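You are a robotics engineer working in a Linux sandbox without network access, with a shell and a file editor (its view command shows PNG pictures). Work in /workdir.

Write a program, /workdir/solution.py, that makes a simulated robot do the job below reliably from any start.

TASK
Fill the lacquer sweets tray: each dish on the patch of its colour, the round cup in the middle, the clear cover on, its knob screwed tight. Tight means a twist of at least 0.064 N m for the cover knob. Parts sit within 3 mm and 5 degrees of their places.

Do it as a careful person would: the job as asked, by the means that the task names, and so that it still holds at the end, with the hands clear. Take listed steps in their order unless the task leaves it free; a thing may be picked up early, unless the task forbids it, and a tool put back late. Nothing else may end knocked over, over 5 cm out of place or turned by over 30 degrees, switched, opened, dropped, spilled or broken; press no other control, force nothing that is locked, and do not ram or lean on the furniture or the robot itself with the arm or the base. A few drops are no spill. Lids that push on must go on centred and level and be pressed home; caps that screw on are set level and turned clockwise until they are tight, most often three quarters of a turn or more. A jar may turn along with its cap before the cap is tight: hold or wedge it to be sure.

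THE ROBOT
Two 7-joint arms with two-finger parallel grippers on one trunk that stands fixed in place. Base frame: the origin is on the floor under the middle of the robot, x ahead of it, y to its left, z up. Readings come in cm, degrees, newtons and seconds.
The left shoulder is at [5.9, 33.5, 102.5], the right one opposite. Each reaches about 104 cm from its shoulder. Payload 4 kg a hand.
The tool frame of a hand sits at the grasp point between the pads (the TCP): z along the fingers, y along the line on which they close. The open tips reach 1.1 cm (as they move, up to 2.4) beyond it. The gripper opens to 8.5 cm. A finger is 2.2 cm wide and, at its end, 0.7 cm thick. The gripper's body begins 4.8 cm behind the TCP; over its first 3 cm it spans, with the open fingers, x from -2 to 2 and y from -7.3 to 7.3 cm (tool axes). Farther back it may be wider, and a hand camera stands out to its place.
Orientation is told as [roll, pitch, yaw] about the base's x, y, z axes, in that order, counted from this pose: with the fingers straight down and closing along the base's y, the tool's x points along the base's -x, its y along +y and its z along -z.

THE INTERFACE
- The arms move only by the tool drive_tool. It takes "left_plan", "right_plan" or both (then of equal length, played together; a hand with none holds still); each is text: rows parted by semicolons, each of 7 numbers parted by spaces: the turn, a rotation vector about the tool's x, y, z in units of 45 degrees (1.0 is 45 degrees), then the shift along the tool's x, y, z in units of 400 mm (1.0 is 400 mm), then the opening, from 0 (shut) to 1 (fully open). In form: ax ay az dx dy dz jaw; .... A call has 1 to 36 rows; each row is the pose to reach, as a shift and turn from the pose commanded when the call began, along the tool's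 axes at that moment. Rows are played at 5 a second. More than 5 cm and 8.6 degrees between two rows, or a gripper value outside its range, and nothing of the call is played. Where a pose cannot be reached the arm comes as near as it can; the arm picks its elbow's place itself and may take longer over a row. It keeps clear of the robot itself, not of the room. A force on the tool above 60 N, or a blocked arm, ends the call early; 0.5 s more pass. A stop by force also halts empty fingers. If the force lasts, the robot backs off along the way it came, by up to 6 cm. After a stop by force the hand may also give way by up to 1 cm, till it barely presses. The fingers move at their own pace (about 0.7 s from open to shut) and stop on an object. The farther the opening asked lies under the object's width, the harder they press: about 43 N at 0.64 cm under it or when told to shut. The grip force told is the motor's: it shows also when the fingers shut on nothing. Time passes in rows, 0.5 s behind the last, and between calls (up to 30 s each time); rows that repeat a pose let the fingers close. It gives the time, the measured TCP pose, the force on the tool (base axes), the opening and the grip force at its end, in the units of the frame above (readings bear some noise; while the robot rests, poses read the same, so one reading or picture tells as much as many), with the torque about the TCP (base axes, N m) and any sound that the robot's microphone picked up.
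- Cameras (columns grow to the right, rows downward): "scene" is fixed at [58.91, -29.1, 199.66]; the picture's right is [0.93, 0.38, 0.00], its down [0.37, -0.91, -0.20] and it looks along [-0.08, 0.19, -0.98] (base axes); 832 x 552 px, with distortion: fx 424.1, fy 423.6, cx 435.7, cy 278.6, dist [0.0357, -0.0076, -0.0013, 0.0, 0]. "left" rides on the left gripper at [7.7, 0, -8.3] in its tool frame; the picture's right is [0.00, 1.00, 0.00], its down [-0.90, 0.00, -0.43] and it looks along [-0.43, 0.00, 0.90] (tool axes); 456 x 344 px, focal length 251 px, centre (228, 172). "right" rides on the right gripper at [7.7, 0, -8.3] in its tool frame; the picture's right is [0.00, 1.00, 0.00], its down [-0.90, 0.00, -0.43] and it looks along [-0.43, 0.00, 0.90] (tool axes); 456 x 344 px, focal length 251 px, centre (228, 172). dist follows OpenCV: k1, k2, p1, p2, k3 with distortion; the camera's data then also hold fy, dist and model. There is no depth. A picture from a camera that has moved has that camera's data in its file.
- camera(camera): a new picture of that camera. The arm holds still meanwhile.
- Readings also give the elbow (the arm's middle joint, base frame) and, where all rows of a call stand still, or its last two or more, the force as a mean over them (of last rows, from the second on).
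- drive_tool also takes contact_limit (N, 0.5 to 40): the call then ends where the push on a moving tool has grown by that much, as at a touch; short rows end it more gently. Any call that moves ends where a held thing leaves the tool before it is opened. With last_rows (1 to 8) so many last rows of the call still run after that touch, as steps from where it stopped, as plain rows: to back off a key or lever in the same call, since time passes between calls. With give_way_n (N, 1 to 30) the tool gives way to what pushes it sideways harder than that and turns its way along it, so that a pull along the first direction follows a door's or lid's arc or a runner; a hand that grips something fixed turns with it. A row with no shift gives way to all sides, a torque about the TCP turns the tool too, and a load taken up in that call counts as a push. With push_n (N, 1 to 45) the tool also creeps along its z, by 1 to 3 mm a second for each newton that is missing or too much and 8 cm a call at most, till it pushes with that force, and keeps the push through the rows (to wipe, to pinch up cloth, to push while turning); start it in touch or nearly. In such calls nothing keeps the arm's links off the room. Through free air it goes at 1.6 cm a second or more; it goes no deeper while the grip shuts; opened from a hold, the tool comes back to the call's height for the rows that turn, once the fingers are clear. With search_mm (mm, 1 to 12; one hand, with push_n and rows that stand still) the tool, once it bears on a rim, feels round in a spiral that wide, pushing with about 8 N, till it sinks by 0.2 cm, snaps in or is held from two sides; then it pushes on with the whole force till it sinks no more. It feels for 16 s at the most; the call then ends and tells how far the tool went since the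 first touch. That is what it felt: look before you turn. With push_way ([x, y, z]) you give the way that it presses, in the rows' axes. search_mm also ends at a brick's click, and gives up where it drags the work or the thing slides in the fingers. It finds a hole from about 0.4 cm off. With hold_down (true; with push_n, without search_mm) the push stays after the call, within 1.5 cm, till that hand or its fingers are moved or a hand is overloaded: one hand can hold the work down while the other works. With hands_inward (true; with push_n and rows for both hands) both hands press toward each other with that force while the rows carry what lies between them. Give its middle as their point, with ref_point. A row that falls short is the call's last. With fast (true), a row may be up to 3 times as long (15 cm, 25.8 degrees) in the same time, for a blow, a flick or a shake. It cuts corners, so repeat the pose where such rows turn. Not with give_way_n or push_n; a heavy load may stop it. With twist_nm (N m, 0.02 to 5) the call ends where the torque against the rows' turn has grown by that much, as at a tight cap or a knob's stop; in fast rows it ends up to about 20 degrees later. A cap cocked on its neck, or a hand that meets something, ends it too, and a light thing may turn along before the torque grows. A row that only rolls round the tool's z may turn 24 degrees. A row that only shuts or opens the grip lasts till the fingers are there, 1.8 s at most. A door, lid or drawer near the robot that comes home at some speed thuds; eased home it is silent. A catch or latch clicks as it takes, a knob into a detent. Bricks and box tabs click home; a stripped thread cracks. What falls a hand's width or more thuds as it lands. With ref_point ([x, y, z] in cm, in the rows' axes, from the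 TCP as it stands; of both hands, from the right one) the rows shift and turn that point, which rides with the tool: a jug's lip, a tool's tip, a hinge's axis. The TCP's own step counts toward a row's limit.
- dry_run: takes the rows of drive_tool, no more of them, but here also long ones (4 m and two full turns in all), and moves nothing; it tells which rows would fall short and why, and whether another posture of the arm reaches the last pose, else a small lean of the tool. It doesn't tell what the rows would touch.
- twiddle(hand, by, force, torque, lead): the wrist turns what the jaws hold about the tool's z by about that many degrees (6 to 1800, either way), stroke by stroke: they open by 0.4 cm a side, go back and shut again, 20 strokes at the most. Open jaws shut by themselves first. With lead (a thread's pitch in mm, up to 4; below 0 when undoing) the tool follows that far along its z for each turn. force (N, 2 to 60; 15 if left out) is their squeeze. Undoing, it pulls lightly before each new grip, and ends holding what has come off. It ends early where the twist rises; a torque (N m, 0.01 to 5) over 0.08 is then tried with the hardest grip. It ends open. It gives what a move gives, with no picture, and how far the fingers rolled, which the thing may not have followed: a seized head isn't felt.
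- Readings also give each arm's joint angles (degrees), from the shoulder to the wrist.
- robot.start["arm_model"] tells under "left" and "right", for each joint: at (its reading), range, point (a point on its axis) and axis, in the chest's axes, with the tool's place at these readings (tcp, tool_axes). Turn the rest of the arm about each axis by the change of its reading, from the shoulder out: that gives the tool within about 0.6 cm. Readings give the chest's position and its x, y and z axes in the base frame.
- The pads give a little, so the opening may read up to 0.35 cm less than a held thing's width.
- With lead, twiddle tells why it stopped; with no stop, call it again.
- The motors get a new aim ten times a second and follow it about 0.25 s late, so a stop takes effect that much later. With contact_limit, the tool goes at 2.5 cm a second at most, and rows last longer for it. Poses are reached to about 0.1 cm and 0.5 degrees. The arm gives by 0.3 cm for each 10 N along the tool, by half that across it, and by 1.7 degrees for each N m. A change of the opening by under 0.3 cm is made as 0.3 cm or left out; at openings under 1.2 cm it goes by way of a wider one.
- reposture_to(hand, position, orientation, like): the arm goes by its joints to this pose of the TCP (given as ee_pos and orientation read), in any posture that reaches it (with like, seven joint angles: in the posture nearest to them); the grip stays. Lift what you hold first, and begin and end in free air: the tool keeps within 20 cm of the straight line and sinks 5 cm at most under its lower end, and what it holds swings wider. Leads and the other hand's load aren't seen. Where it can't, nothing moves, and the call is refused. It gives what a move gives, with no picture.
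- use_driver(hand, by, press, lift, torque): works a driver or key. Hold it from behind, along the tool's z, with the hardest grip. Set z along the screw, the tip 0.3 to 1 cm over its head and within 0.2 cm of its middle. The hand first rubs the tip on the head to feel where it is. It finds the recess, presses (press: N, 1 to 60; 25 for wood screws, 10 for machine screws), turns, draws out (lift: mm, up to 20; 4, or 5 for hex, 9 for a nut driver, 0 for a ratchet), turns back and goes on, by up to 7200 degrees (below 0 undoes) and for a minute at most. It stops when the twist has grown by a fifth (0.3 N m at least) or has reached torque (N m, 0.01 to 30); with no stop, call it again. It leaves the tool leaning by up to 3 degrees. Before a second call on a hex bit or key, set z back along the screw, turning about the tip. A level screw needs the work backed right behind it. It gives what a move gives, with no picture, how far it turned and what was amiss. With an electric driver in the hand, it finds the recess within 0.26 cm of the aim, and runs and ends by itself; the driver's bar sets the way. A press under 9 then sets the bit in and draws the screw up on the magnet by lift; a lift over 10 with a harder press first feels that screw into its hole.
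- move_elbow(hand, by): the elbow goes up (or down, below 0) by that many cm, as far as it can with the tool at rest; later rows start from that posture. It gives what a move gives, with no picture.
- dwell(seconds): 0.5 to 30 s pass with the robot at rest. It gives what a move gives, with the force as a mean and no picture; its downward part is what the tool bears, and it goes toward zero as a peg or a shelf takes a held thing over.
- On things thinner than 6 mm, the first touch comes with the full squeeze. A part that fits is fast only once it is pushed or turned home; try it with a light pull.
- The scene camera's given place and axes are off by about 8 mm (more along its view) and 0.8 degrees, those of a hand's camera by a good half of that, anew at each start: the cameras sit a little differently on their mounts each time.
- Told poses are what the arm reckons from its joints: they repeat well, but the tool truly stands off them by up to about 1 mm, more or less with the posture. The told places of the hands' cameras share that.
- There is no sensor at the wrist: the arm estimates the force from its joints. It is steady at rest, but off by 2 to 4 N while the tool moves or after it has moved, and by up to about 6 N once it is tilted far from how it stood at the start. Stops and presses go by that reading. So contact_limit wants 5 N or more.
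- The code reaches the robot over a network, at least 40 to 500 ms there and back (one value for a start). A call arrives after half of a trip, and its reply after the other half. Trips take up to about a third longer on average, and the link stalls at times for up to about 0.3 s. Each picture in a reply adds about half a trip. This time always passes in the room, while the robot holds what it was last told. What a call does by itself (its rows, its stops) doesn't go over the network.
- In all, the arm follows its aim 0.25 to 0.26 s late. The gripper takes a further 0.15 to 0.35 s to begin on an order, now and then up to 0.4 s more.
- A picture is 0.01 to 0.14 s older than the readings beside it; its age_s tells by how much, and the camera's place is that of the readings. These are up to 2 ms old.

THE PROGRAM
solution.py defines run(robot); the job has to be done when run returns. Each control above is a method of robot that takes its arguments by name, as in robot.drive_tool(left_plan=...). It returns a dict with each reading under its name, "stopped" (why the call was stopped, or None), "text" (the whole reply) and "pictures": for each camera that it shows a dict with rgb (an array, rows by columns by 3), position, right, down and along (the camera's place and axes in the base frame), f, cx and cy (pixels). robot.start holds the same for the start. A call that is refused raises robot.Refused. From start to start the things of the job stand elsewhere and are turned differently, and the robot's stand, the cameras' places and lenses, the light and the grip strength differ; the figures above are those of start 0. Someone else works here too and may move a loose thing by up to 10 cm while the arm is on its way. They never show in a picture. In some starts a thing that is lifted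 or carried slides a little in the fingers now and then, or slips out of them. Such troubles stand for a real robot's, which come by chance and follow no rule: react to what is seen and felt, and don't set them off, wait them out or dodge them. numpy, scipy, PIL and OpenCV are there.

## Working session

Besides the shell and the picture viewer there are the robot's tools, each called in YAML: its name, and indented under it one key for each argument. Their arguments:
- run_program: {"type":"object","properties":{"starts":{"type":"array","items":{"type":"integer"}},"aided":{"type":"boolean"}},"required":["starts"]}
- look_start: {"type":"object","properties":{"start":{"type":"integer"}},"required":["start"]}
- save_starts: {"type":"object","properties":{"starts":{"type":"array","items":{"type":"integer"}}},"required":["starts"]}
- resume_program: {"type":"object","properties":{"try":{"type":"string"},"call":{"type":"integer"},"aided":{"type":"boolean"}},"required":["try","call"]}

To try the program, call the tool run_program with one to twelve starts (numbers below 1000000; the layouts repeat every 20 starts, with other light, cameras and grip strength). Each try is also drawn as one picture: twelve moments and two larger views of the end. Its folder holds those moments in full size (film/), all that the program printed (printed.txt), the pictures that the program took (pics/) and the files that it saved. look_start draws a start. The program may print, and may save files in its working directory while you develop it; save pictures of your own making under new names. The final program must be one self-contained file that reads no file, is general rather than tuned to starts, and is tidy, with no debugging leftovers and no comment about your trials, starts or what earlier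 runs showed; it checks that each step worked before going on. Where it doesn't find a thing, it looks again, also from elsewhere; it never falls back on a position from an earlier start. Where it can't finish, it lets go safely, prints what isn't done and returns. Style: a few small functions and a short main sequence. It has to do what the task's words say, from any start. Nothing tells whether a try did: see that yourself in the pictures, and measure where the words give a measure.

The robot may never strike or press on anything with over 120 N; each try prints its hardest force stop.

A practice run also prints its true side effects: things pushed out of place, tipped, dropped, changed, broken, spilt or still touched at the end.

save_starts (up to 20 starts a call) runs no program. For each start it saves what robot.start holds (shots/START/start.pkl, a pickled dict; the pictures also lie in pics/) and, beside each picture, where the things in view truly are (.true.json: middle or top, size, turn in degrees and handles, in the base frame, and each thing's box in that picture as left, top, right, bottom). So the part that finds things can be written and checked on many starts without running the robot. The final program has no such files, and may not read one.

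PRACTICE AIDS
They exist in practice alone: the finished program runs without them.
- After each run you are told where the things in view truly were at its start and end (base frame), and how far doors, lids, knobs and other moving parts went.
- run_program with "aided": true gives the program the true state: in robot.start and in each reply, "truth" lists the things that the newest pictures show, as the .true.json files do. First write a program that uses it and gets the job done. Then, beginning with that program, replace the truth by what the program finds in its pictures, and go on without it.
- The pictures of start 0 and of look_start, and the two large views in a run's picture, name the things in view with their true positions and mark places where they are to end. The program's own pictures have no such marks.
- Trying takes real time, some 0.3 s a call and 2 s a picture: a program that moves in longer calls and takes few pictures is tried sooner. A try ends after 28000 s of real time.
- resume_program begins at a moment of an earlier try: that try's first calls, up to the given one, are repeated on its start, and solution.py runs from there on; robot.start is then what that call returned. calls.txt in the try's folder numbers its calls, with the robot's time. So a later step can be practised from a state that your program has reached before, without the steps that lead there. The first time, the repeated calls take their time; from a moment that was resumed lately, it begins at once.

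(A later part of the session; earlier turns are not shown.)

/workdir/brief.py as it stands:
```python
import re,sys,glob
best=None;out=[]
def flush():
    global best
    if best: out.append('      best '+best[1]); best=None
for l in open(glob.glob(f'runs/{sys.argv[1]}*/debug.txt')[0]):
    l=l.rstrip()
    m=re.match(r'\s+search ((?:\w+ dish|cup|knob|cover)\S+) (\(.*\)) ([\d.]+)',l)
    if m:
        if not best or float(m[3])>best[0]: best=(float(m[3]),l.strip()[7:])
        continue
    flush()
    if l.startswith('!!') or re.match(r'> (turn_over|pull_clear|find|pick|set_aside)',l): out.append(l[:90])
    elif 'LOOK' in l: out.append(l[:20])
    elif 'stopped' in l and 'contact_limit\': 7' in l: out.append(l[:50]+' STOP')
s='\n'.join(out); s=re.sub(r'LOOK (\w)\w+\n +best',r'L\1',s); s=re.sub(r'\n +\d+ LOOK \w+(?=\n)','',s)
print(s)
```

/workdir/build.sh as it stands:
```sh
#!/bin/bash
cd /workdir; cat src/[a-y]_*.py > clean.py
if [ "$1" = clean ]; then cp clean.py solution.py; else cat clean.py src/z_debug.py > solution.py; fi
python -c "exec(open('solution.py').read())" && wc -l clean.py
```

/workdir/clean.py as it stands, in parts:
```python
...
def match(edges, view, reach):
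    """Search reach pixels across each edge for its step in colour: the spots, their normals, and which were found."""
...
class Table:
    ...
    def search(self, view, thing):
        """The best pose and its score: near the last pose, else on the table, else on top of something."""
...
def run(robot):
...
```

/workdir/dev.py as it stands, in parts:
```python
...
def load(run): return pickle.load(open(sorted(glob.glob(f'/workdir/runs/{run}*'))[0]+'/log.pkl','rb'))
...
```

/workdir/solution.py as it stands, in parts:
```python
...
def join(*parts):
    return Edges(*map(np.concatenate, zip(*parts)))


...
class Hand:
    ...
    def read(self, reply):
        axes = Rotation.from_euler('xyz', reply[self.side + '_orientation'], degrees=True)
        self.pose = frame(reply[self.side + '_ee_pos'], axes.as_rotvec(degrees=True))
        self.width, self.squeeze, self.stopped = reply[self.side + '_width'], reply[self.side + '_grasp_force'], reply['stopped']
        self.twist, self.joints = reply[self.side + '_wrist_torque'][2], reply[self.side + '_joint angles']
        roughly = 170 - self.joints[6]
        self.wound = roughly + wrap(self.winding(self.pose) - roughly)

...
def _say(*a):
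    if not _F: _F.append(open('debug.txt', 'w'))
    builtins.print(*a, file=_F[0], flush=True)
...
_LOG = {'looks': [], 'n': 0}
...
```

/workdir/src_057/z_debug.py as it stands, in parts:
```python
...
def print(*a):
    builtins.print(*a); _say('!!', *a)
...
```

```bash
cd /workdir; python brief.py 065 | tail -32; cat > t_slips.py <<'E'
import glob,re
for f in sorted(glob.glob('runs/0[3-6]*/debug.txt')):
    L=[l for l in open(f) if re.match(r'\s+\d+ t\d|!!|> ',l)]
    for i,l in enumerate(L):
        if 'slipped' in l:
            j=i-1
            while not re.match(r'\s+\d+ t',L[j]): j-=1
            g=j-1
            while g>0 and not (re.search(r'jaw [\d.]+ ([\d.]+)',L[g]) and float(re.search(r'jaw [\d.]+ ([\d.]+)',L[g])[1])<6): g-=1
            t=lambda l: float(re.search(r' t([\d.]+) ',l)[1])
            try: print(f[5:18],l[16:27].strip(),'held %.1f s'%(t(L[j])-t(L[g+1])),re.search(r'n\d+ \(.*?\)',L[j])[0],(re.search(r'in row \d+',L[j]) or [''])[0],'guard' if 'contact_limit' in L[j] else '')
            except Exception as e: pass
E
python t_slips.py | tail -70
```

```text
> find  pink dish
  2 Ll pink dish90 (42.55,20.74,82.00 y172.7 t0.0) 0.83
!! at (42.55,20.74,82.00 y172.7 t0.0) 90
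> pick  left pink dish
  4 Ll pink dish90 (42.51,20.78,82.00 y172.1 t0.0) 0.89
  6 t250.8 l n20 (42.57,20.75,87.10 y82.3 t0.4) w1 STOP
  9 Ll pink dish90 (42.57,20.79,82.00 y171.5 t0.0) 0.83
  11 t261.5 l n20 (42.84,20.79,87.03 y81.4 t0.7) w STOP
  14 Ll pink dish90 (42.59,20.79,82.00 y171.2 t0.0) 0.80
  16 t272.3 l n20 (42.74,20.73,87.05 y81.4 t0.6) w STOP
  19 Ll pink dish90 (42.56,20.80,82.00 y171.9 t0.0) 0.89
  21 t283.1 l n20 (42.79,20.81,87.01 y82.0 t0.8) w STOP
  24 Ll pink dish90 (42.55,20.78,82.00 y171.7 t0.0) 0.86
  26 t293.4 l n20 (42.57,20.79,87.20 y81.4 t0.2) w STOP
  29 Ll pink dish90 (42.55,20.77,82.00 y171.3 t0.0) 0.86
  31 t304.4 l n20 (42.71,20.72,87.09 y81.4 t0.5) w STOP
> pull_clear  pink dish
> pick  left pink dish
  34 Ll pink dish0 (42.55,20.75,82.00 y82.2 t0.0) 0.99
> set_aside  left
!! Trouble: the fingers did not get round the pink dish
> find  pink dish
  49 Ll pink dish90 (45.04,29.00,82.00 y172.5 t0.0) 0.85
> pick  left pink dish
  51 Ll pink dish90 (45.08,29.02,82.00 y172.7 t0.0) 0.86
> turn_over  left
> pick  left pink dish
  81 Ll pink dish0 (45.20,63.28,82.00 y-4.1 t0.0) 1.00
  83 Ll pink dish0 (45.18,63.27,82.00 y-4.3 t0.0) 1.00
!! brought
031_start40/d knob slippe held 4.0 s n4 (53.99,-20.02,89.28 y155.4 t0.2) in row 4 
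037_start43/d cover slipp held 10.1 s n1 (48.12,-1.14,95.69 y17.2 t0.1)  
038_start44/d cover slipp held 2.1 s n2 (57.84,-35.02,95.05 y-17.9 t0.4) in row 2 
038_start44/d cover slipp held 2.1 s n2 (58.02,-34.28,95.09 y-18.0 t0.4) in row 2 
038_start49/d knob slippe held 6.7 s n20 (46.41,-47.68,94.18 y-109.0 t0.1) in row 20 
038_start52/d blue dish s held 2.5 s n2 (43.30,32.47,90.62 y-179.4 t0.1) in row 2 
038_start53/d cup slipped held 0.9 s n1 (57.82,-25.81,88.73 y-60.1 t0.1)  
038_start53/d cup slipped held 0.9 s n1 (57.74,-25.85,88.75 y-60.1 t0.1)  
038_start53/d cup slipped held 4.1 s n15 (58.14,-9.90,92.12 y-45.8 t0.1) in row 8 
039_start19/d green dish held 0.9 s n1 (57.89,-4.35,87.02 y-98.6 t0.1)  
039_start19/d blue dish s held 2.3 s n2 (59.31,54.03,90.61 y161.1 t0.2) in row 2 
039_start49/d yellow dish held 2.1 s n2 (35.68,30.52,90.46 y-57.3 t0.1) in row 2 
040_start54/d knob slippe held 7.7 s n1 (43.07,-34.68,94.08 y-27.0 t0.1)  
040_start54/d knob slippe held 15.1 s n1 (45.99,-37.42,94.18 y-30.6 t0.3)  
041_start54/d knob slippe held 7.4 s n1 (43.10,-30.64,94.12 y-20.3 t0.2)  
041_start54/d knob slippe held 8.6 s n1 (45.52,-36.47,94.07 y-29.1 t0.1)  
042_start54/d knob slippe held 7.3 s n1 (42.48,-28.31,94.11 y-16.8 t0.1)  
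042_start54/d knob slippe held 14.3 s n1 (41.73,-26.88,94.10 y-14.3 t0.2)  
043_start58/d purple dish held 2.4 s n2 (55.18,-15.93,89.61 y176.3 t0.1)  
043_start58/d purple dish held 2.5 s n2 (55.39,-16.00,89.61 y176.4 t0.2) in row 2 
043_start58/d yellow dish held 2.3 s n2 (51.47,38.44,90.67 y-61.6 t0.1)  
043_start58/d yellow dish held 2.5 s n2 (53.51,39.29,90.61 y-62.2 t0.2) in row 2 
043_start59/d knob slippe held 3.9 s n12 (47.84,-20.44,90.83 y-7.3 t0.3) in row 4 
043_start66/d pink dish s held 2.7 s n7 (52.38,30.33,94.43 y167.6 t0.1) in row 5 
043_start66/d cup slipped held 2.8 s n2 (52.84,-14.05,92.15 y-15.1 t0.5) in row 2 
043_start73/d blue dish s held 3.7 s n20 (65.57,34.01,90.58 y12.8 t0.1) in row 6 
043_start73/d yellow dish held 2.1 s n2 (52.99,45.40,90.58 y121.5 t0.0) in row 2 
044_start105/ green dish held 1.0 s n1 (69.57,-18.65,87.04 y86.0 t0.3)  
044_start107/ blue dish s held 4.7 s n20 (61.53,17.01,90.56 y7.6 t0.1) in row 11 
045_start106/ green dish held 10.1 s n15 (65.58,7.96,90.36 y-152.3 t0.2) in row 15 
047_start106/ pink dish s held 1.0 s n2 (52.24,61.76,87.27 y141.9 t27.9)  
047_start106/ pink dish s held 0.8 s n1 (47.15,65.03,87.13 y82.1 t0.0)  
048_start106/ ue dish sli held 2.1 s n2 (63.53,45.39,90.08 y70.4 t0.1) in row 2 
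048_start106/ red dish sl held 2.1 s n2 (58.09,30.02,89.58 y-179.9 t0.0) in row 2 
049_start122/ purple dish held 5.3 s n13 (53.75,-8.50,90.38 y-145.3 t0.1) in row 13 
049_start122/ pink dish s held 3.5 s n20 (46.84,11.68,90.50 y151.3 t0.4) in row 4 
049_start122/ blue dish s held 4.0 s n20 (54.02,20.26,90.59 y106.2 t0.1) in row 7 
049_start124/ pink dish s held 2.3 s n2 (55.43,29.54,90.56 y-147.2 t0.1) in row 2 
049_start124/ blue dish s held 4.6 s n20 (56.43,25.90,90.46 y114.5 t0.4) in row 10 
049_start127/ blue dish s held 0.8 s n1 (60.51,1.40,87.94 y59.1 t0.4)  
049_start131/ cover slipp held 2.3 s n3 (54.85,-49.05,97.54 y-90.2 t0.2) in row 3 
055_start219/ knob slippe held 16.8 s n20 (55.16,-31.59,100.00 y-60.7 t0.2) in row 9 
055_start231/ red dish sl held 2.0 s n2 (58.26,15.34,90.66 y80.0 t0.1) in row 2 
055_start231/ red dish sl held 0.9 s n1 (56.87,16.30,87.13 y85.8 t0.1)  
055_start276/ pink dish s held 2.6 s n2 (43.39,21.07,90.62 y96.2 t0.1) in row 2 
056_start276/ yellow dish held 2.5 s n2 (42.98,32.90,90.63 y125.7 t0.1) in row 2 
056_start276/ cover slipp held 2.8 s n3 (51.61,-38.60,97.48 y72.6 t0.2) in row 3 
063_start241/ cup slipped held 2.1 s n2 (51.63,-20.08,92.23 y0.0 t0.2) in row 2 
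063_start307/ purple dish held 5.6 s n20 (60.86,6.91,90.35 y-175.1 t0.2) in row 15 
063_start307/ pink dish s held 2.2 s n2 (51.20,22.31,90.62 y137.7 t0.1) in row 2 
063_start307/ red dish sl held 4.0 s n20 (58.22,15.46,90.57 y93.5 t0.2) in row 6 
063_start307/ yellow dish held 2.2 s n2 (51.59,36.17,90.74 y-78.9 t0.1) in row 2 
063_start316/ pink dish s held 1.9 s n2 (43.37,20.87,90.62 y96.0 t0.1) in row 2 
063_start316/ blue dish s held 3.5 s n20 (52.18,29.82,90.60 y96.5 t0.1) in row 7 
063_start330/ cup slipped held 0.8 s n1 (48.22,-13.56,88.76 y14.9 t0.1)  
063_start366/ pink dish s held 2.4 s n7 (52.42,30.37,94.47 y168.0 t0.2) in row 5 
063_start366/ cover slipp held 3.2 s n3 (57.10,-8.93,97.86 y-23.8 t0.3) in row 3 
064_start339/ pink dish s held 3.5 s n20 (47.69,21.06,90.60 y173.8 t0.1) in row 5 
```

```bash
cd /workdir; cat > stress.py <<'E'

# ======== practice only: staged drops ========
_DROP = dict(done=set(), rng=None, chance=.7)
class _Robot:
    def __init__(s, r):
        s.r, s.start, s.Refused = r, r.start, r.Refused
        _DROP['rng'] = np.random.default_rng(int(r.start['pictures']['left']['rgb'].sum()))
    def __getattr__(s, k):
        def f(**a):
            if k == 'drive_tool' and len(a) == 1:
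                key = next(iter(a)); hand = _LOG['table'].hands[key.startswith('right')]
                rows = [r.split() for r in a[key].split(';')]
                level = np.hypot(float(rows[-1][3]), float(rows[-1][4])) * 40
                if hand.load and len(rows) >= 5 and level > 5 and hand.load.name not in _DROP['done'] and _DROP['rng'].random() < _DROP['chance']:
                    _DROP['done'].add(hand.load.name)
                    far = [np.hypot(float(r[3]), float(r[4])) * 40 for r in rows]
                    moving = [i for i in range(1, len(rows)) if abs(far[i] - far[i - 1]) > .5] or [1]
                    n = max(0, int(_DROP['rng'].choice(moving)) - 2)
                    rows = rows[:n + 4]
                    for r in rows[n:]: r[6] = f'{min(1, (hand.width + .8) / 8.5):.4f}'
                    a = {key: ';'.join(' '.join(r) for r in rows)}
                    _say('!! STAGED DROP', hand.load.name, n)
            _LOG['last'] = getattr(s.r, k)(**a); return _LOG['last']
        return f
E
./build.sh; cat stress.py >> solution.py; python -c "exec(open('solution.py').read())"
```

```text
1186 clean.py
```

run_program:
  starts: [400,401,402,403,404,405,406,407]
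  aided: true

```text
start 400: the program ran to its end; ended at 970 s after 458 calls; force stops 0; side effects: none; picture: runs/066_start400/film.png
truly, at the start (base frame, cm): lacquer sweets tray middle [61.5, 3.2, 83.0], turned -88.0 degrees; red sweets dish middle [67.2, 20.3, 83.5], turned -109.0 degrees; yellow sweets dish middle [55.3, 46.1, 83.5], turned 177.0 degrees; green sweets dish middle [67.9, -12.9, 83.5], turned -97.0 degrees; pink sweets dish middle [55.6, 20.3, 83.5], turned 97.0 degrees; blue sweets dish middle [68.3, 33.2, 83.5], turned -60.0 degrees; purple sweets dish middle [49.2, -13.5, 83.5], turned 92.0 degrees; round sweets cup middle [60.6, -25.5, 84.2], turned 24.0 degrees; clear tray cover middle [56.8, -44.5, 85.0], turned -140.0 degrees; cover knob middle [56.3, -16.1, 83.5], turned -126.0 degrees; pestle middle [78.0, 15.0, 90.0], turned -90.0 degrees
truly, at the end (base frame, cm): lacquer sweets tray middle [61.7, 3.2, 83.0], turned -88.0 degrees; red sweets dish middle [67.3, 3.4, 84.3], turned -88.0 degrees; yellow sweets dish middle [64.3, 8.2, 84.3], turned -28.0 degrees; green sweets dish middle [58.6, 8.0, 84.3], turned 31.0 degrees; pink sweets dish middle [56.1, 3.0, 84.3], turned 92.0 degrees; blue sweets dish middle [58.9, -1.9, 84.3], turned 152.0 degrees; purple sweets dish middle [64.7, -1.6, 84.3], turned -148.0 degrees; round sweets cup middle [61.7, 3.1, 85.0], turned 49.0 degrees; clear tray cover middle [61.8, 3.1, 85.8], turned -92.0 degrees; cover knob middle [61.8, 3.1, 89.6], turned 176.0 degrees; tea cup middle [78.0, 45.0, 84.1], turned -86.0 degrees; lime middle [78.0, -47.0, 84.0], turned -80.0 degrees
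truly, parts that move: citrus press ram slides from 0 (shut) to 70 (open) mm: 0 at the start, 0 to 0 on the way, 0 at the end
Trouble: the red dish slipped out of the fingers
Trouble: the pink dish slipped out of the fingers
Trouble: the blue dish slipped out of the fingers
Trouble: the knob slipped out of the fingers
Trouble: the fingers did not get round the knob
Trouble: the cover slipped out of the fingers
Done: the tray is filled and covered, and the knob bore a twist of 0.20 N m.

start 401: the program ran to its end; ended at 611 s after 269 calls; force stops 0; side effects: none; picture: runs/066_start401/film.png
truly, at the start (base frame, cm): lacquer sweets tray middle [46.0, 6.7, 83.0], turned -89.0 degrees; red sweets dish middle [48.4, 25.6, 83.5], turned -85.0 degrees; yellow sweets dish middle [40.8, 39.7, 83.5], turned 34.0 degrees; green sweets dish middle [50.5, -9.5, 83.5], turned -73.0 degrees; pink sweets dish middle [37.8, 24.5, 83.5], turned 91.0 degrees; blue sweets dish middle [60.7, 32.0, 83.5], turned 0.0 degrees; purple sweets dish middle [39.4, -12.5, 83.5], turned -105.0 degrees; round sweets cup middle [51.6, -20.2, 84.2], turned 159.0 degrees; clear tray cover middle [44.3, -36.8, 85.0], turned 10.0 degrees; cover knob middle [37.8, -20.8, 83.5], turned -152.0 degrees; juice glass middle [65.0, 42.0, 86.0], turned -82.0 degrees; pestle middle [63.0, 20.0, 90.0], turned -90.0 degrees; tea cup middle [63.0, 50.0, 84.1], turned -86.0 degrees; tea cup middle [63.0, 57.0, 84.1], turned -98.0 degrees; perilla bunch middle [67.2, -18.5, 83.6], turned -90.0 degrees; mint bunch middle [67.2, -12.0, 83.6], turned -90.0 degrees
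truly, at the end (base frame, cm): lacquer sweets tray middle [43.5, 1.5, 83.0], turned -91.0 degrees; red sweets dish middle [49.2, 1.5, 84.3], turned -90.0 degrees; yellow sweets dish middle [40.8, 39.7, 83.5], turned 34.0 degrees; green sweets dish middle [40.8, 6.6, 84.3], turned 28.0 degrees; pink sweets dish middle [37.7, 1.8, 84.3], turned 88.0 degrees; blue sweets dish middle [43.1, 0.9, 86.7], turned -32.0 degrees; purple sweets dish middle [46.3, -3.5, 84.3], turned -151.0 degrees; round sweets cup middle [51.6, -20.2, 84.2], turned 159.0 degrees; clear tray cover middle [44.3, -36.8, 85.0], turned 10.0 degrees; cover knob middle [37.8, -20.8, 83.5], turned -152.0 degrees; lime middle [63.0, -42.0, 84.0], turned -80.0 degrees; juice glass middle [65.0, 42.0, 86.0], turned -82.0 degrees; tea cup middle [63.0, 50.0, 84.1], turned -86.0 degrees; tea cup middle [63.0, 57.0, 84.1], turned -98.0 degrees; sponge middle [65.0, -33.0, 83.6]; pestle middle [63.0, 20.0, 90.0], turned -90.0 degrees
Trouble: the purple dish slipped out of the fingers
Trouble: the green dish slipped out of the fingers
Trouble: the pink dish slipped out of the fingers
Trouble: the red dish slipped out of the fingers
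Trouble: the blue dish slipped out of the fingers
Trouble: the fingers missed the blue dish
Trouble: the fingers missed the blue dish
Trouble: the fingers missed the blue dish
Trouble: the fingers missed the blue dish
Trouble: the fingers missed the blue dish
Trouble: the fingers missed the blue dish
Not done, gave up on the blue dish. Not in place: yellow dish, blue dish, cup, cover. The knob is not known to be tight.

start 402: the program ran to its end; ended at 796 s after 407 calls; force stops 0; side effects: none; picture: runs/066_start402/film.png
truly, at the start (base frame, cm): lacquer sweets tray middle [50.5, -3.9, 83.0], turned -85.0 degrees; red sweets dish middle [58.5, 18.5, 83.5], turned 174.0 degrees; yellow sweets dish middle [42.5, 30.7, 83.5], turned -63.0 degrees; green sweets dish middle [55.1, -20.8, 83.5], turned -91.0 degrees; pink sweets dish middle [47.5, 17.9, 83.5], turned -22.0 degrees; blue sweets dish middle [56.6, 33.3, 83.5], turned 120.0 degrees; purple sweets dish middle [40.5, -22.6, 83.5], turned -137.0 degrees; round sweets cup middle [56.7, -30.6, 84.2], turned -90.0 degrees; clear tray cover middle [46.5, -46.7, 85.0], turned -74.0 degrees; cover knob middle [48.4, -23.1, 83.5], turned -1.0 degrees; pestle middle [68.0, 10.0, 90.0], turned -90.0 degrees; stone mortar middle [73.0, -2.0, 86.3], turned -90.0 degrees; juice glass middle [70.0, 32.0, 86.0], turned -82.0 degrees; tea cup middle [68.0, 40.0, 84.1], turned -86.0 degrees
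truly, at the end (base frame, cm): lacquer sweets tray middle [50.6, -3.8, 83.0], turned -85.0 degrees; red sweets dish middle [56.3, -3.4, 84.3], turned -85.0 degrees; yellow sweets dish middle [53.0, 1.3, 84.3], turned -26.0 degrees; green sweets dish middle [47.3, 0.8, 84.3], turned 35.0 degrees; pink sweets dish middle [44.9, -4.3, 84.3], turned 95.0 degrees; blue sweets dish middle [48.1, -9.0, 84.3], turned 155.0 degrees; purple sweets dish middle [53.7, -8.6, 84.3], turned -145.0 degrees; round sweets cup middle [50.5, -3.9, 85.0], turned -43.0 degrees; clear tray cover middle [50.6, -3.7, 85.8], turned -43.0 degrees; cover knob middle [50.6, -3.7, 89.6], turned 63.0 degrees; tea cup middle [68.0, 40.0, 84.1], turned -86.0 degrees; lime middle [68.0, -52.0, 84.0], turned -80.0 degrees; sponge middle [70.0, -43.0, 83.6]; juice glass middle [70.0, 32.0, 86.0], turned -82.0 degrees; kumquat middle [76.0, -52.0, 83.4], turned -93.0 degrees; perilla bunch middle [72.2, -28.5, 83.6], turned -90.0 degrees
Trouble: the green dish slipped out of the fingers
Trouble: the pink dish slipped out of the fingers
Trouble: the cup slipped out of the fingers
Trouble: the knob slipped out of the fingers
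Done: the tray is filled and covered, and the knob bore a twist of 0.37 N m.

start 403: the program ran to its end; ended at 1524 s after 716 calls; force stops 0; side effects: none; picture: runs/066_start403/film.png
truly, at the start (base frame, cm): lacquer sweets tray middle [48.4, 3.2, 83.0], turned -88.0 degrees; red sweets dish middle [51.2, 20.0, 83.5], turned -106.0 degrees; yellow sweets dish middle [49.4, 41.3, 83.5], turned 156.0 degrees; green sweets dish middle [52.9, -16.6, 83.5], turned -20.0 degrees; pink sweets dish middle [38.2, 19.6, 83.5], turned 60.0 degrees; blue sweets dish middle [53.7, 30.6, 83.5], turned -25.0 degrees; purple sweets dish middle [42.1, -12.6, 83.5], turned -87.0 degrees; round sweets cup middle [33.4, -24.3, 84.2], turned 37.0 degrees; clear tray cover middle [46.0, -42.1, 85.0], turned 19.0 degrees; cover knob middle [46.6, -25.8, 83.5], turned -171.0 degrees; pestle middle [63.0, 15.0, 90.0], turned -90.0 degrees; juice glass middle [65.0, 37.0, 86.0], turned -82.0 degrees; tea cup middle [63.0, 45.0, 84.1], turned -86.0 degrees; mint bunch middle [67.2, -17.0, 83.6], turned -90.0 degrees; stone mortar middle [68.0, 3.0, 86.3], turned -90.0 degrees; perilla bunch middle [67.2, -23.5, 83.6], turned -90.0 degrees
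truly, at the end (base frame, cm): lacquer sweets tray middle [48.5, 3.1, 83.0], turned -89.0 degrees; red sweets dish middle [54.2, 3.2, 84.3], turned -89.0 degrees; yellow sweets dish middle [51.2, 8.1, 84.3], turned -29.0 degrees; green sweets dish middle [45.5, 7.9, 84.3], turned 31.0 degrees; pink sweets dish middle [42.8, 3.0, 84.3], turned 92.0 degrees; blue sweets dish middle [45.8, -1.7, 84.3], turned 151.0 degrees; purple sweets dish middle [51.4, -1.6, 84.3], turned -149.0 degrees; round sweets cup middle [48.5, 3.2, 85.0], turned -60.0 degrees; clear tray cover middle [48.6, 3.2, 85.8], turned 44.0 degrees; cover knob middle [48.6, 3.2, 89.6], turned -87.0 degrees; tea cup middle [63.0, 45.0, 84.1], turned -86.0 degrees; lime middle [63.0, -47.0, 84.0], turned -80.0 degrees; tea cup middle [63.0, 52.0, 84.1], turned -98.0 degrees; juice glass middle [65.0, 37.0, 86.0], turned -82.0 degrees; sponge middle [65.0, -38.0, 83.6]; measuring cup middle [65.0, 62.0, 85.9], turned -101.0 degrees
truly, parts that move: citrus press ram slides from 0 (shut) to 70 (open) mm: 0 at the start, 0 to 0 on the way, 0 at the end
Trouble: the green dish slipped out of the fingers
Trouble: the purple dish slipped out of the fingers
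Trouble: the pink dish slipped out of the fingers
Trouble: the fingers did not get round the pink dish
Trouble: the red dish slipped out of the fingers
Trouble: the cup slipped out of the fingers
Trouble: the knob slipped out of the fingers
Done: the tray is filled and covered, and the knob bore a twist of 0.17 N m.

start 404: the program ran to its end; ended at 1052 s after 484 calls; force stops 0; side effects: none; picture: runs/066_start404/film.png
truly, at the start (base frame, cm): lacquer sweets tray middle [60.7, 12.6, 83.0], turned -89.0 degrees; red sweets dish middle [68.0, 28.5, 83.5], turned -2.0 degrees; yellow sweets dish middle [54.4, 44.2, 83.5], turned 65.0 degrees; green sweets dish middle [69.2, -3.5, 83.5], turned 180.0 degrees; pink sweets dish middle [55.5, 29.5, 83.5], turned 33.0 degrees; blue sweets dish middle [68.8, 41.5, 83.5], turned 131.0 degrees; purple sweets dish middle [54.0, -5.1, 83.5], turned -111.0 degrees; round sweets cup middle [66.9, -12.0, 84.2], turned 136.0 degrees; clear tray cover middle [57.6, -35.0, 85.0], turned 131.0 degrees; cover knob middle [58.2, -14.7, 83.5], turned -75.0 degrees
truly, at the end (base frame, cm): lacquer sweets tray middle [60.8, 12.6, 83.0], turned -89.0 degrees; red sweets dish middle [66.5, 12.8, 84.3], turned -89.0 degrees; yellow sweets dish middle [63.6, 17.6, 84.3], turned -28.0 degrees; green sweets dish middle [57.9, 17.5, 84.3], turned 31.0 degrees; pink sweets dish middle [55.2, 12.4, 84.3], turned 91.0 degrees; blue sweets dish middle [58.2, 7.6, 84.3], turned 152.0 degrees; purple sweets dish middle [63.9, 7.8, 84.3], turned -148.0 degrees; round sweets cup middle [60.8, 12.6, 85.0], turned 165.0 degrees; clear tray cover middle [61.0, 12.7, 85.8], turned 165.0 degrees; cover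 knob middle [61.0, 12.7, 89.6], turned 14.0 degrees
Trouble: the purple dish slipped out of the fingers
Trouble: the green dish slipped out of the fingers
Trouble: the fingers did not get round the green dish
Trouble: the red dish slipped out of the fingers
Trouble: the pink dish slipped out of the fingers
Trouble: the blue dish slipped out of the fingers
Trouble: the knob slipped out of the fingers
Trouble: the cover slipped out of the fingers
Done: the tray is filled and covered, and the knob bore a twist of 0.31 N m.

start 405: the program ran to its end; ended at 688 s after 264 calls; force stops 0; side effects: none; picture: runs/066_start405/film.png
truly, at the start (base frame, cm): lacquer sweets tray middle [57.9, 1.5, 83.0], turned -88.0 degrees; red sweets dish middle [62.3, 19.5, 83.5], turned 46.0 degrees; yellow sweets dish middle [53.4, 38.5, 83.5], turned 50.0 degrees; green sweets dish middle [69.6, -18.5, 83.5], turned -94.0 degrees; pink sweets dish middle [49.9, 18.3, 83.5], turned -5.0 degrees; blue sweets dish middle [72.0, 29.8, 83.5], turned 90.0 degrees; purple sweets dish middle [58.7, -16.4, 83.5], turned 159.0 degrees; round sweets cup middle [60.4, -25.7, 84.2], turned -73.0 degrees; clear tray cover middle [55.5, -42.8, 85.0], turned -159.0 degrees; cover knob middle [52.9, -25.4, 83.5], turned 178.0 degrees
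truly, at the end (base frame, cm): lacquer sweets tray middle [57.3, 2.2, 83.0], turned -89.0 degrees; red sweets dish middle [62.3, 19.5, 83.5], turned 46.0 degrees; yellow sweets dish middle [53.4, 38.5, 83.5], turned 50.0 degrees; green sweets dish middle [54.3, 7.0, 84.3], turned 30.0 degrees; pink sweets dish middle [49.1, 9.4, 85.1], turned -134.0 degrees; blue sweets dish middle [72.0, 29.8, 83.5], turned 90.0 degrees; purple sweets dish middle [60.3, -2.7, 84.3], turned -148.0 degrees; round sweets cup middle [60.4, -25.7, 84.2], turned -73.0 degrees; clear tray cover middle [55.5, -42.8, 85.0], turned -159.0 degrees; cover knob middle [52.9, -25.4, 83.5], turned 178.0 degrees; tea cup middle [78.0, 45.0, 84.1], turned -86.0 degrees; lime middle [78.0, -47.0, 84.0], turned -80.0 degrees
Trouble: the green dish slipped out of the fingers
Trouble: the purple dish slipped out of the fingers
Trouble: the pink dish slipped out of the fingers
Trouble: the fingers missed the pink dish
Trouble: the fingers missed the pink dish
Trouble: the fingers did not get round the pink dish
Trouble: the fingers did not get round the pink dish
Trouble: the fingers did not get round the pink dish
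Trouble: the fingers did not get round the pink dish
Not done, gave up on the pink dish. Not in place: red dish, yellow dish, pink dish, blue dish, cup, cover. The knob is not known to be tight.

start 406: the program ran to its end; ended at 1827 s after 738 calls; force stops 0; side effects: none; picture: runs/066_start406/film.png
truly, at the start (base frame, cm): lacquer sweets tray middle [62.9, 13.1, 83.0], turned 88.0 degrees; red sweets dish middle [66.6, 32.5, 83.5], turned -22.0 degrees; yellow sweets dish middle [51.7, 41.1, 83.5], turned -50.0 degrees; green sweets dish middle [68.6, -3.2, 83.5], turned 5.0 degrees; pink sweets dish middle [52.5, 30.3, 83.5], turned 168.0 degrees; blue sweets dish middle [63.6, 45.4, 83.5], turned 71.0 degrees; purple sweets dish middle [51.7, -4.9, 83.5], turned 45.0 degrees; round sweets cup middle [65.5, -15.5, 84.2], turned -90.0 degrees; clear tray cover middle [58.4, -32.3, 85.0], turned -23.0 degrees; cover knob middle [60.5, -8.8, 83.5], turned 68.0 degrees; pestle middle [78.0, 25.0, 90.0], turned -90.0 degrees
truly, at the end (base frame, cm): lacquer sweets tray middle [63.1, 13.1, 83.0], turned 88.0 degrees; red sweets dish middle [57.4, 13.3, 84.3], turned 88.0 degrees; yellow sweets dish middle [60.0, 8.2, 84.3], turned 148.0 degrees; green sweets dish middle [65.7, 8.0, 84.3], turned -152.0 degrees; pink sweets dish middle [68.8, 12.9, 84.3], turned -92.0 degrees; blue sweets dish middle [66.1, 17.9, 84.3], turned -33.0 degrees; purple sweets dish middle [60.4, 18.1, 84.3], turned 29.0 degrees; round sweets cup middle [63.1, 13.1, 85.0], turned -60.0 degrees; clear tray cover middle [63.2, 13.0, 85.8], turned 9.0 degrees; cover knob middle [63.2, 13.0, 89.6], turned -96.0 degrees
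truly, parts that move: citrus press ram slides from 0 (shut) to 70 (open) mm: 0 at the start, 0 to 0 on the way, 0 at the end
Trouble: the purple dish slipped out of the fingers
Trouble: the green dish slipped out of the fingers
Trouble: the pink dish slipped out of the fingers
Trouble: the blue dish slipped out of the fingers
Trouble: the cup slipped out of the fingers
Trouble: the knob slipped out of the fingers
Trouble: the cover slipped out of the fingers
Done: the tray is filled and covered, and the knob bore a twist of 0.23 N m.

start 407: the program ran to its end; ended at 1772 s after 803 calls; force stops 0; side effects: none; picture: runs/066_start407/film.png
truly, at the start (base frame, cm): lacquer sweets tray middle [55.9, 4.1, 83.0], turned -1.0 degrees; red sweets dish middle [61.7, 25.7, 83.5], turned -75.0 degrees; yellow sweets dish middle [51.4, 36.0, 83.5], turned -79.0 degrees; green sweets dish middle [68.5, -12.2, 83.5], turned 94.0 degrees; pink sweets dish middle [51.0, 22.2, 83.5], turned -42.0 degrees; blue sweets dish middle [62.5, 39.0, 83.5], turned -152.0 degrees; purple sweets dish middle [54.3, -14.2, 83.5], turned 137.0 degrees; round sweets cup middle [65.6, -21.9, 84.2], turned -177.0 degrees; clear tray cover middle [61.2, -40.9, 85.0], turned -85.0 degrees; cover knob middle [57.3, -25.8, 83.5], turned -164.0 degrees; pestle middle [78.0, 15.0, 90.0], turned -90.0 degrees
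truly, at the end (base frame, cm): lacquer sweets tray middle [56.4, 4.1, 83.0], turned -1.0 degrees; red sweets dish middle [56.6, 9.7, 84.3], turned -1.0 degrees; yellow sweets dish middle [51.5, 7.0, 84.3], turned 59.0 degrees; green sweets dish middle [51.4, 1.4, 84.3], turned 119.0 degrees; pink sweets dish middle [56.2, -1.6, 84.3], turned 178.0 degrees; blue sweets dish middle [61.2, 1.1, 84.3], turned -122.0 degrees; purple sweets dish middle [61.4, 6.8, 84.3], turned -61.0 degrees; round sweets cup middle [56.4, 4.0, 85.0], turned 70.0 degrees; clear tray cover middle [56.5, 4.1, 85.8], turned -48.0 degrees; cover knob middle [56.5, 4.1, 89.6], turned 110.0 degrees
Trouble: the purple dish slipped out of the fingers
Trouble: the fingers did not get round the purple dish
Trouble: the green dish slipped out of the fingers
Trouble: the pink dish slipped out of the fingers
Trouble: the red dish slipped out of the fingers
Trouble: the yellow dish slipped out of the fingers
Trouble: the cup slipped out of the fingers
Trouble: the knob slipped out of the fingers
Trouble: the cover slipped out of the fingers
Done: the tray is filled and covered, and the knob bore a twist of 0.34 N m.
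```

```bash
cd /workdir; cat > pics.py <<'E'
# usage: pics.py RUN n n n ... (look numbers; 'RUN:n' for another run)
from dev import *
import os
ims=[];run=None;Ls={}
for a in sys.argv[1:]:
    if not a.isdigit() or a.startswith('0'): run=a; Ls.setdefault(run,load(run)); continue
    k=[x for x in Ls[run]['looks'] if x['n']>=int(a)][0]
    im=cv2.resize(k['pic']['rgb'][...,::-1].copy(),None,fx=1.2,fy=1.2,interpolation=cv2.INTER_CUBIC); cv2.putText(im,f"{run[-3:]} {k['n']}",(5,18),0,.6,(0,255,255),2); ims.append(im)
c=3 if len(ims)>4 else 2
while len(ims)%c: ims.append(0*ims[0])
if os.path.exists('v/s.png'): os.remove('v/s.png')
cv2.imwrite('v/s.png',np.vstack([np.hstack(ims[i:i+c]) for i in range(0,len(ims),c)]))
E
python brief.py 066_start401 | sed -n '/DROP blue/,$p' | head -40;  python brief.py 066_start405 | sed -n '/DROP pink/,$p' | head -60
```

```text
!! STAGED DROP blue dish 11
!! Trouble: the blue dish slipped out of the fingers
> find  blue dish
  181 Ll blue dish0 (46.16,5.94,86.22 y64.0 t11.5) 0.65
  183 Ll blue dish0 (46.54,6.21,85.62 y57.8 t3.6) 0.60
  186 Ll blue dish-90 (45.34,7.28,82.80 y-27.0 t0.0) 0.48
  189 Ll blue dish0 (45.69,7.18,87.24 y55.3 t38.4) 0.78
> pick  left blue dish
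  191 Ll blue dish0 (46.54,7.39,85.63 y59.6 t48.8) 0.70
  193 Ll blue dish0 (46.64,7.39,85.77 y59.9 t49.6) 0.73
!! Trouble: the fingers missed the blue dish
> find  blue dish
  201 Ll blue dish0 (45.98,6.62,85.32 y59.2 t40.6) 0.74
  203 Ll blue dish0 (46.10,6.61,85.59 y59.6 t41.4) 0.63
  206 Ll blue dish0 (46.09,6.36,85.14 y60.9 t41.2) 0.83
> pick  left blue dish
  209 Ll blue dish0 (46.14,6.65,85.63 y59.5 t42.1) 0.82
!! Trouble: the fingers missed the blue dish
> find  blue dish
  216 Ll blue dish0 (45.57,5.62,85.39 y59.3 t39.4) 0.77
> pick  left blue dish
  218 Ll blue dish0 (45.74,5.66,85.67 y59.3 t41.0) 0.84
!! Trouble: the fingers missed the blue dish
> find  blue dish
  225 Ll blue dish0 (45.04,4.59,85.33 y58.7 t38.6) 0.74
  227 Ll blue dish0 (45.19,4.61,85.61 y59.2 t39.9) 0.62
  229 Ll blue dish0 (45.14,4.36,85.16 y60.5 t39.0) 0.81
> pick  left blue dish
  232 Ll blue dish0 (45.20,4.62,85.66 y59.0 t40.3) 0.79
!! Trouble: the fingers missed the blue dish
> find  blue dish
  239 Ll blue dish0 (44.59,3.65,85.39 y58.2 t38.2) 0.73
  241 Ll blue dish0 (44.45,3.65,85.11 y58.1 t37.2) 0.65
  243 Ll blue dish0 (44.69,3.49,85.31 y60.1 t39.2) 0.83
> pick  left blue dish
  246 Ll blue dish0 (44.73,3.67,85.64 y58.4 t39.7) 0.84
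!! Trouble: the fingers missed the blue dish
> find  blue dish
  253 Ll blue dish0 (44.12,2.76,85.34 y57.9 t38.2) 0.74
  255 Ll blue dish0 (44.28,2.82,85.83 y58.2 t40.0) 0.66
!! STAGED DROP pink dish 5
!! Trouble: the pink dish slipped out of the fingers
> find  pink dish
  150 Ll pink dish180 (51.04,6.80,82.00 y-140.5 t0.0) 0.41
  152 Ll pink dish180 (50.83,6.71,82.00 y-140.0 t0.0) 0.45
  155 Ll pink dish180 (49.32,8.47,82.00 y-130.8 t0.0) 0.52
  158 Ll pink dish180 (49.02,7.47,82.00 y-65.5 t0.0) 0.45
  164 Lr pink dish0 (49.20,7.85,83.99 y-43.8 t6.2) 0.60
  166 Lr pink dish0 (49.12,8.02,84.13 y-43.6 t8.4) 0.57
  169 Lr pink dish0 (50.56,8.42,82.00 y-36.5 t0.0) 0.39
  171 Lr pink dish90 (50.20,8.28,82.00 y-134.2 t0.0) 0.53
  176 Ll pink dish0 (49.06,8.56,82.00 y-44.1 t0.0) 0.74
  178 Ll pink dish0 (62.23,19.51,82.00 y135.6 t0.0) 0.27
  180 Ll pink dish90 (50.05,7.70,82.00 y-39.9 t0.0) 0.52
  182 Ll pink dish0 (49.06,8.56,82.00 y-44.1 t0.0) 0.00
  185 Ll pink dish0 (49.06,8.56,82.00 y-44.1 t0.0) 0.00
  187 Ll pink dish-90 (50.24,7.39,82.00 y-56.3 t0.0) 0.71
  190 Lr pink dish90 (51.66,2.35,82.80 y87.1 t0.0) 0.31
  192 Lr pink dish0 (49.06,8.56,82.00 y-44.1 t0.0) 0.00
  194 Lr pink dish90 (52.61,2.09,82.80 y-89.2 t0.0) 0.35
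  196 Lr pink dish0 (49.06,8.56,82.00 y-44.1 t0.0) 0.00
  199 Lr pink dish0 (49.06,8.56,82.00 y-44.1 t0.0) 0.00
  201 Lr pink dish0 (51.98,8.71,82.31 y-20.4 t29.0) 0.80
> pick  left pink dish
  205 Ll pink dish180 (51.25,8.39,82.00 y-22.9 t0.0) 0.48
> find  pink dish
  207 Ll pink dish180 (50.08,7.04,82.00 y-138.2 t0.0) 0.45
  209 Ll pink dish180 (50.15,6.95,82.00 y-137.1 t0.0) 0.48
  212 Ll pink dish-90 (49.56,7.87,82.00 y-125.9 t0.0) 0.46
  214 Ll pink dish0 (49.27,7.14,82.00 y-53.9 t0.0) 0.51
  221 Lr pink dish180 (51.54,6.60,82.00 y-142.7 t0.0) 0.40
  223 Lr pink dish180 (51.26,6.54,82.00 y-142.1 t0.0) 0.48
  226 Lr pink dish0 (49.16,7.08,82.00 y-63.2 t0.0) 0.46
  228 Lr pink dish90 (50.34,8.25,82.00 y42.4 t0.0) 0.50
  233 Ll pink dish0 (49.09,8.56,82.00 y-44.7 t0.0) 0.84
  235 Ll pink dish0 (50.27,8.27,84.06 y-44.6 t45.8) 0.83
  237 Ll pink dish0 (50.24,8.19,84.25 y-45.1 t46.3) 0.75
  239 t632.4 l n20 (49.47,8.93,86.76 y44.8 t0.7) w STOP
!! Trouble: the fingers missed the pink dish
> find  pink dish
  244 Ll pink dish0 (50.20,8.36,84.24 y-43.5 t49.2) 0.83
> pick  left pink dish
  246 Ll pink dish0 (50.12,8.28,84.43 y-44.0 t49.3) 0.76
!! Trouble: the fingers missed the pink dish
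> find  pink dish
  254 Ll pink dish0 (50.05,8.48,84.51 y-43.9 t55.8) 0.75
  256 Ll pink dish0 (50.04,8.50,84.43 y-43.4 t55.8) 0.78
> pick  left pink dish
> pull_clear  pink dish
> pick  left pink dish
!! Trouble: the fingers did not get round the pink dish
> find  pink dish
  258 Ll pink dish0 (50.10,8.55,84.32 y-43.7 t55.8) 0.75
> pick  left pink dish
> pull_clear  pink dish
> pick  left pink dish
!! Trouble: the fingers did not get round the pink dish
> find  pink dish
  260 Ll pink dish0 (50.06,8.49,84.51 y-43.7 t55.8) 0.77
> pick  left pink dish
```

```bash
cd /workdir; python pics.py 066_start401 181 189 209 066_start405 150 237 256; grep -n -A8 ' 209 LOOK' runs/066_start401/debug.txt | grep -v search; grep -E '^  (210|211|212|213|214) ' runs/066_start401/debug.txt | cut -c1-200;  grep -E '^  (238|239|240|241|247|248|249|250) ' runs/066_start405/debug.txt | cut -c1-200
```

```text
506:  209 LOOK left
513-  210 t454.7 l n1 (45.61,5.71,93.35 y149.5 t0.3) w185 j [47, 29, 18, 90, -10, 62, 5] jaw 8.5 0.2 F[1.1, 0.7, -0.6] Tz -0.2   
514-  211 t459.2 l n19 (45.53,5.71,87.71 y149.5 t0.2) w185 j [45, 33, 17, 95, -12, 53, 6] jaw 8.5 0.0 F[1.6, 0.4, -0.9] Tz 0.01 {'contact_limit': 7}  
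  210 t454.7 l n1 (45.61,5.71,93.35 y149.5 t0.3) w185 j [47, 29, 18, 90, -10, 62, 5] jaw 8.5 0.2 F[1.1, 0.7, -0.6] Tz -0.2   
  211 t459.2 l n19 (45.53,5.71,87.71 y149.5 t0.2) w185 j [45, 33, 17, 95, -12, 53, 6] jaw 8.5 0.0 F[1.6, 0.4, -0.9] Tz 0.01 {'contact_limit': 7}  
  212 t460.9 l n1 (45.71,5.86,87.88 y149.6 t0.3) w185 j [45, 33, 17, 95, -12, 53, 6] jaw 4.76 0.9 F[2.2, 0.7, 4.1] Tz 0.07   
  213 t462.8 l n1 (45.72,5.87,87.90 y149.5 t0.2) w184 j [45, 33, 17, 95, -12, 54, 6] jaw 8.31 0.0 F[0.9, -1.0, 1.0] Tz 0.05   
  214 t464.2 l n3 (45.54,5.69,92.78 y149.5 t0.3) w185 j [46, 30, 17, 91, -10, 61, 5] jaw 8.31 0.1 F[-0.9, -1.6, 0.7] Tz -0.06   
  238 t627.5 l n1 (49.51,8.98,92.18 y44.9 t0.1) w74 j [41, 32, 20, 87, -12, 62, 116] jaw 8.48 0.1 F[-1.9, 0.3, -0.9] Tz -0.06   
  239 t632.4 l n20 (49.47,8.93,86.76 y44.8 t0.7) w74 j [40, 36, 19, 93, -14, 53, 118] jaw 8.52 0.6 F[-2.5, 1.2, 2.1] Tz -0.07 {'contact_limit': 7} stopped in row 20 (left hand): the force on the tool 
  240 t633.8 l n1 (49.97,8.42,87.70 y44.8 t2.2) w75 j [40, 35, 18, 92, -14, 53, 118] jaw 4.88 6.9 F[2.2, -6.9, 12.7] Tz 0.08   
  241 t635.6 l n1 (50.00,8.43,87.67 y44.9 t2.1) w75 j [40, 35, 18, 92, -14, 53, 118] jaw 8.52 0.0 F[-1.8, -0.2, -0.1] Tz 0.05   
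  247 t646.7 l n1 (49.24,9.12,92.37 y46.0 t0.1) w76 j [40, 32, 19, 88, -11, 62, 115] jaw 8.52 0.1 F[-0.8, 1.4, -0.4] Tz -0.03   
  248 t651.4 l n20 (49.39,9.06,86.76 y46.0 t0.5) w76 j [40, 36, 18, 93, -14, 53, 117] jaw 8.57 0.9 F[-1.6, 0.4, 5.3] Tz -0.11 {'contact_limit': 7}  
  249 t652.2 l n1 (49.53,8.92,86.61 y46.0 t1.0) w76 j [40, 36, 18, 93, -14, 52, 117] jaw 8.6 2.2 F[-0.7, -1.7, 11.3] Tz -0.02 {'contact_limit': 7}  
  250 t653.6 l n1 (50.03,8.41,87.64 y45.9 t2.8) w76 j [40, 35, 18, 93, -14, 52, 117] jaw 4.96 8.8 F[4.5, -6.9, 23.2] Tz 0.06   
```

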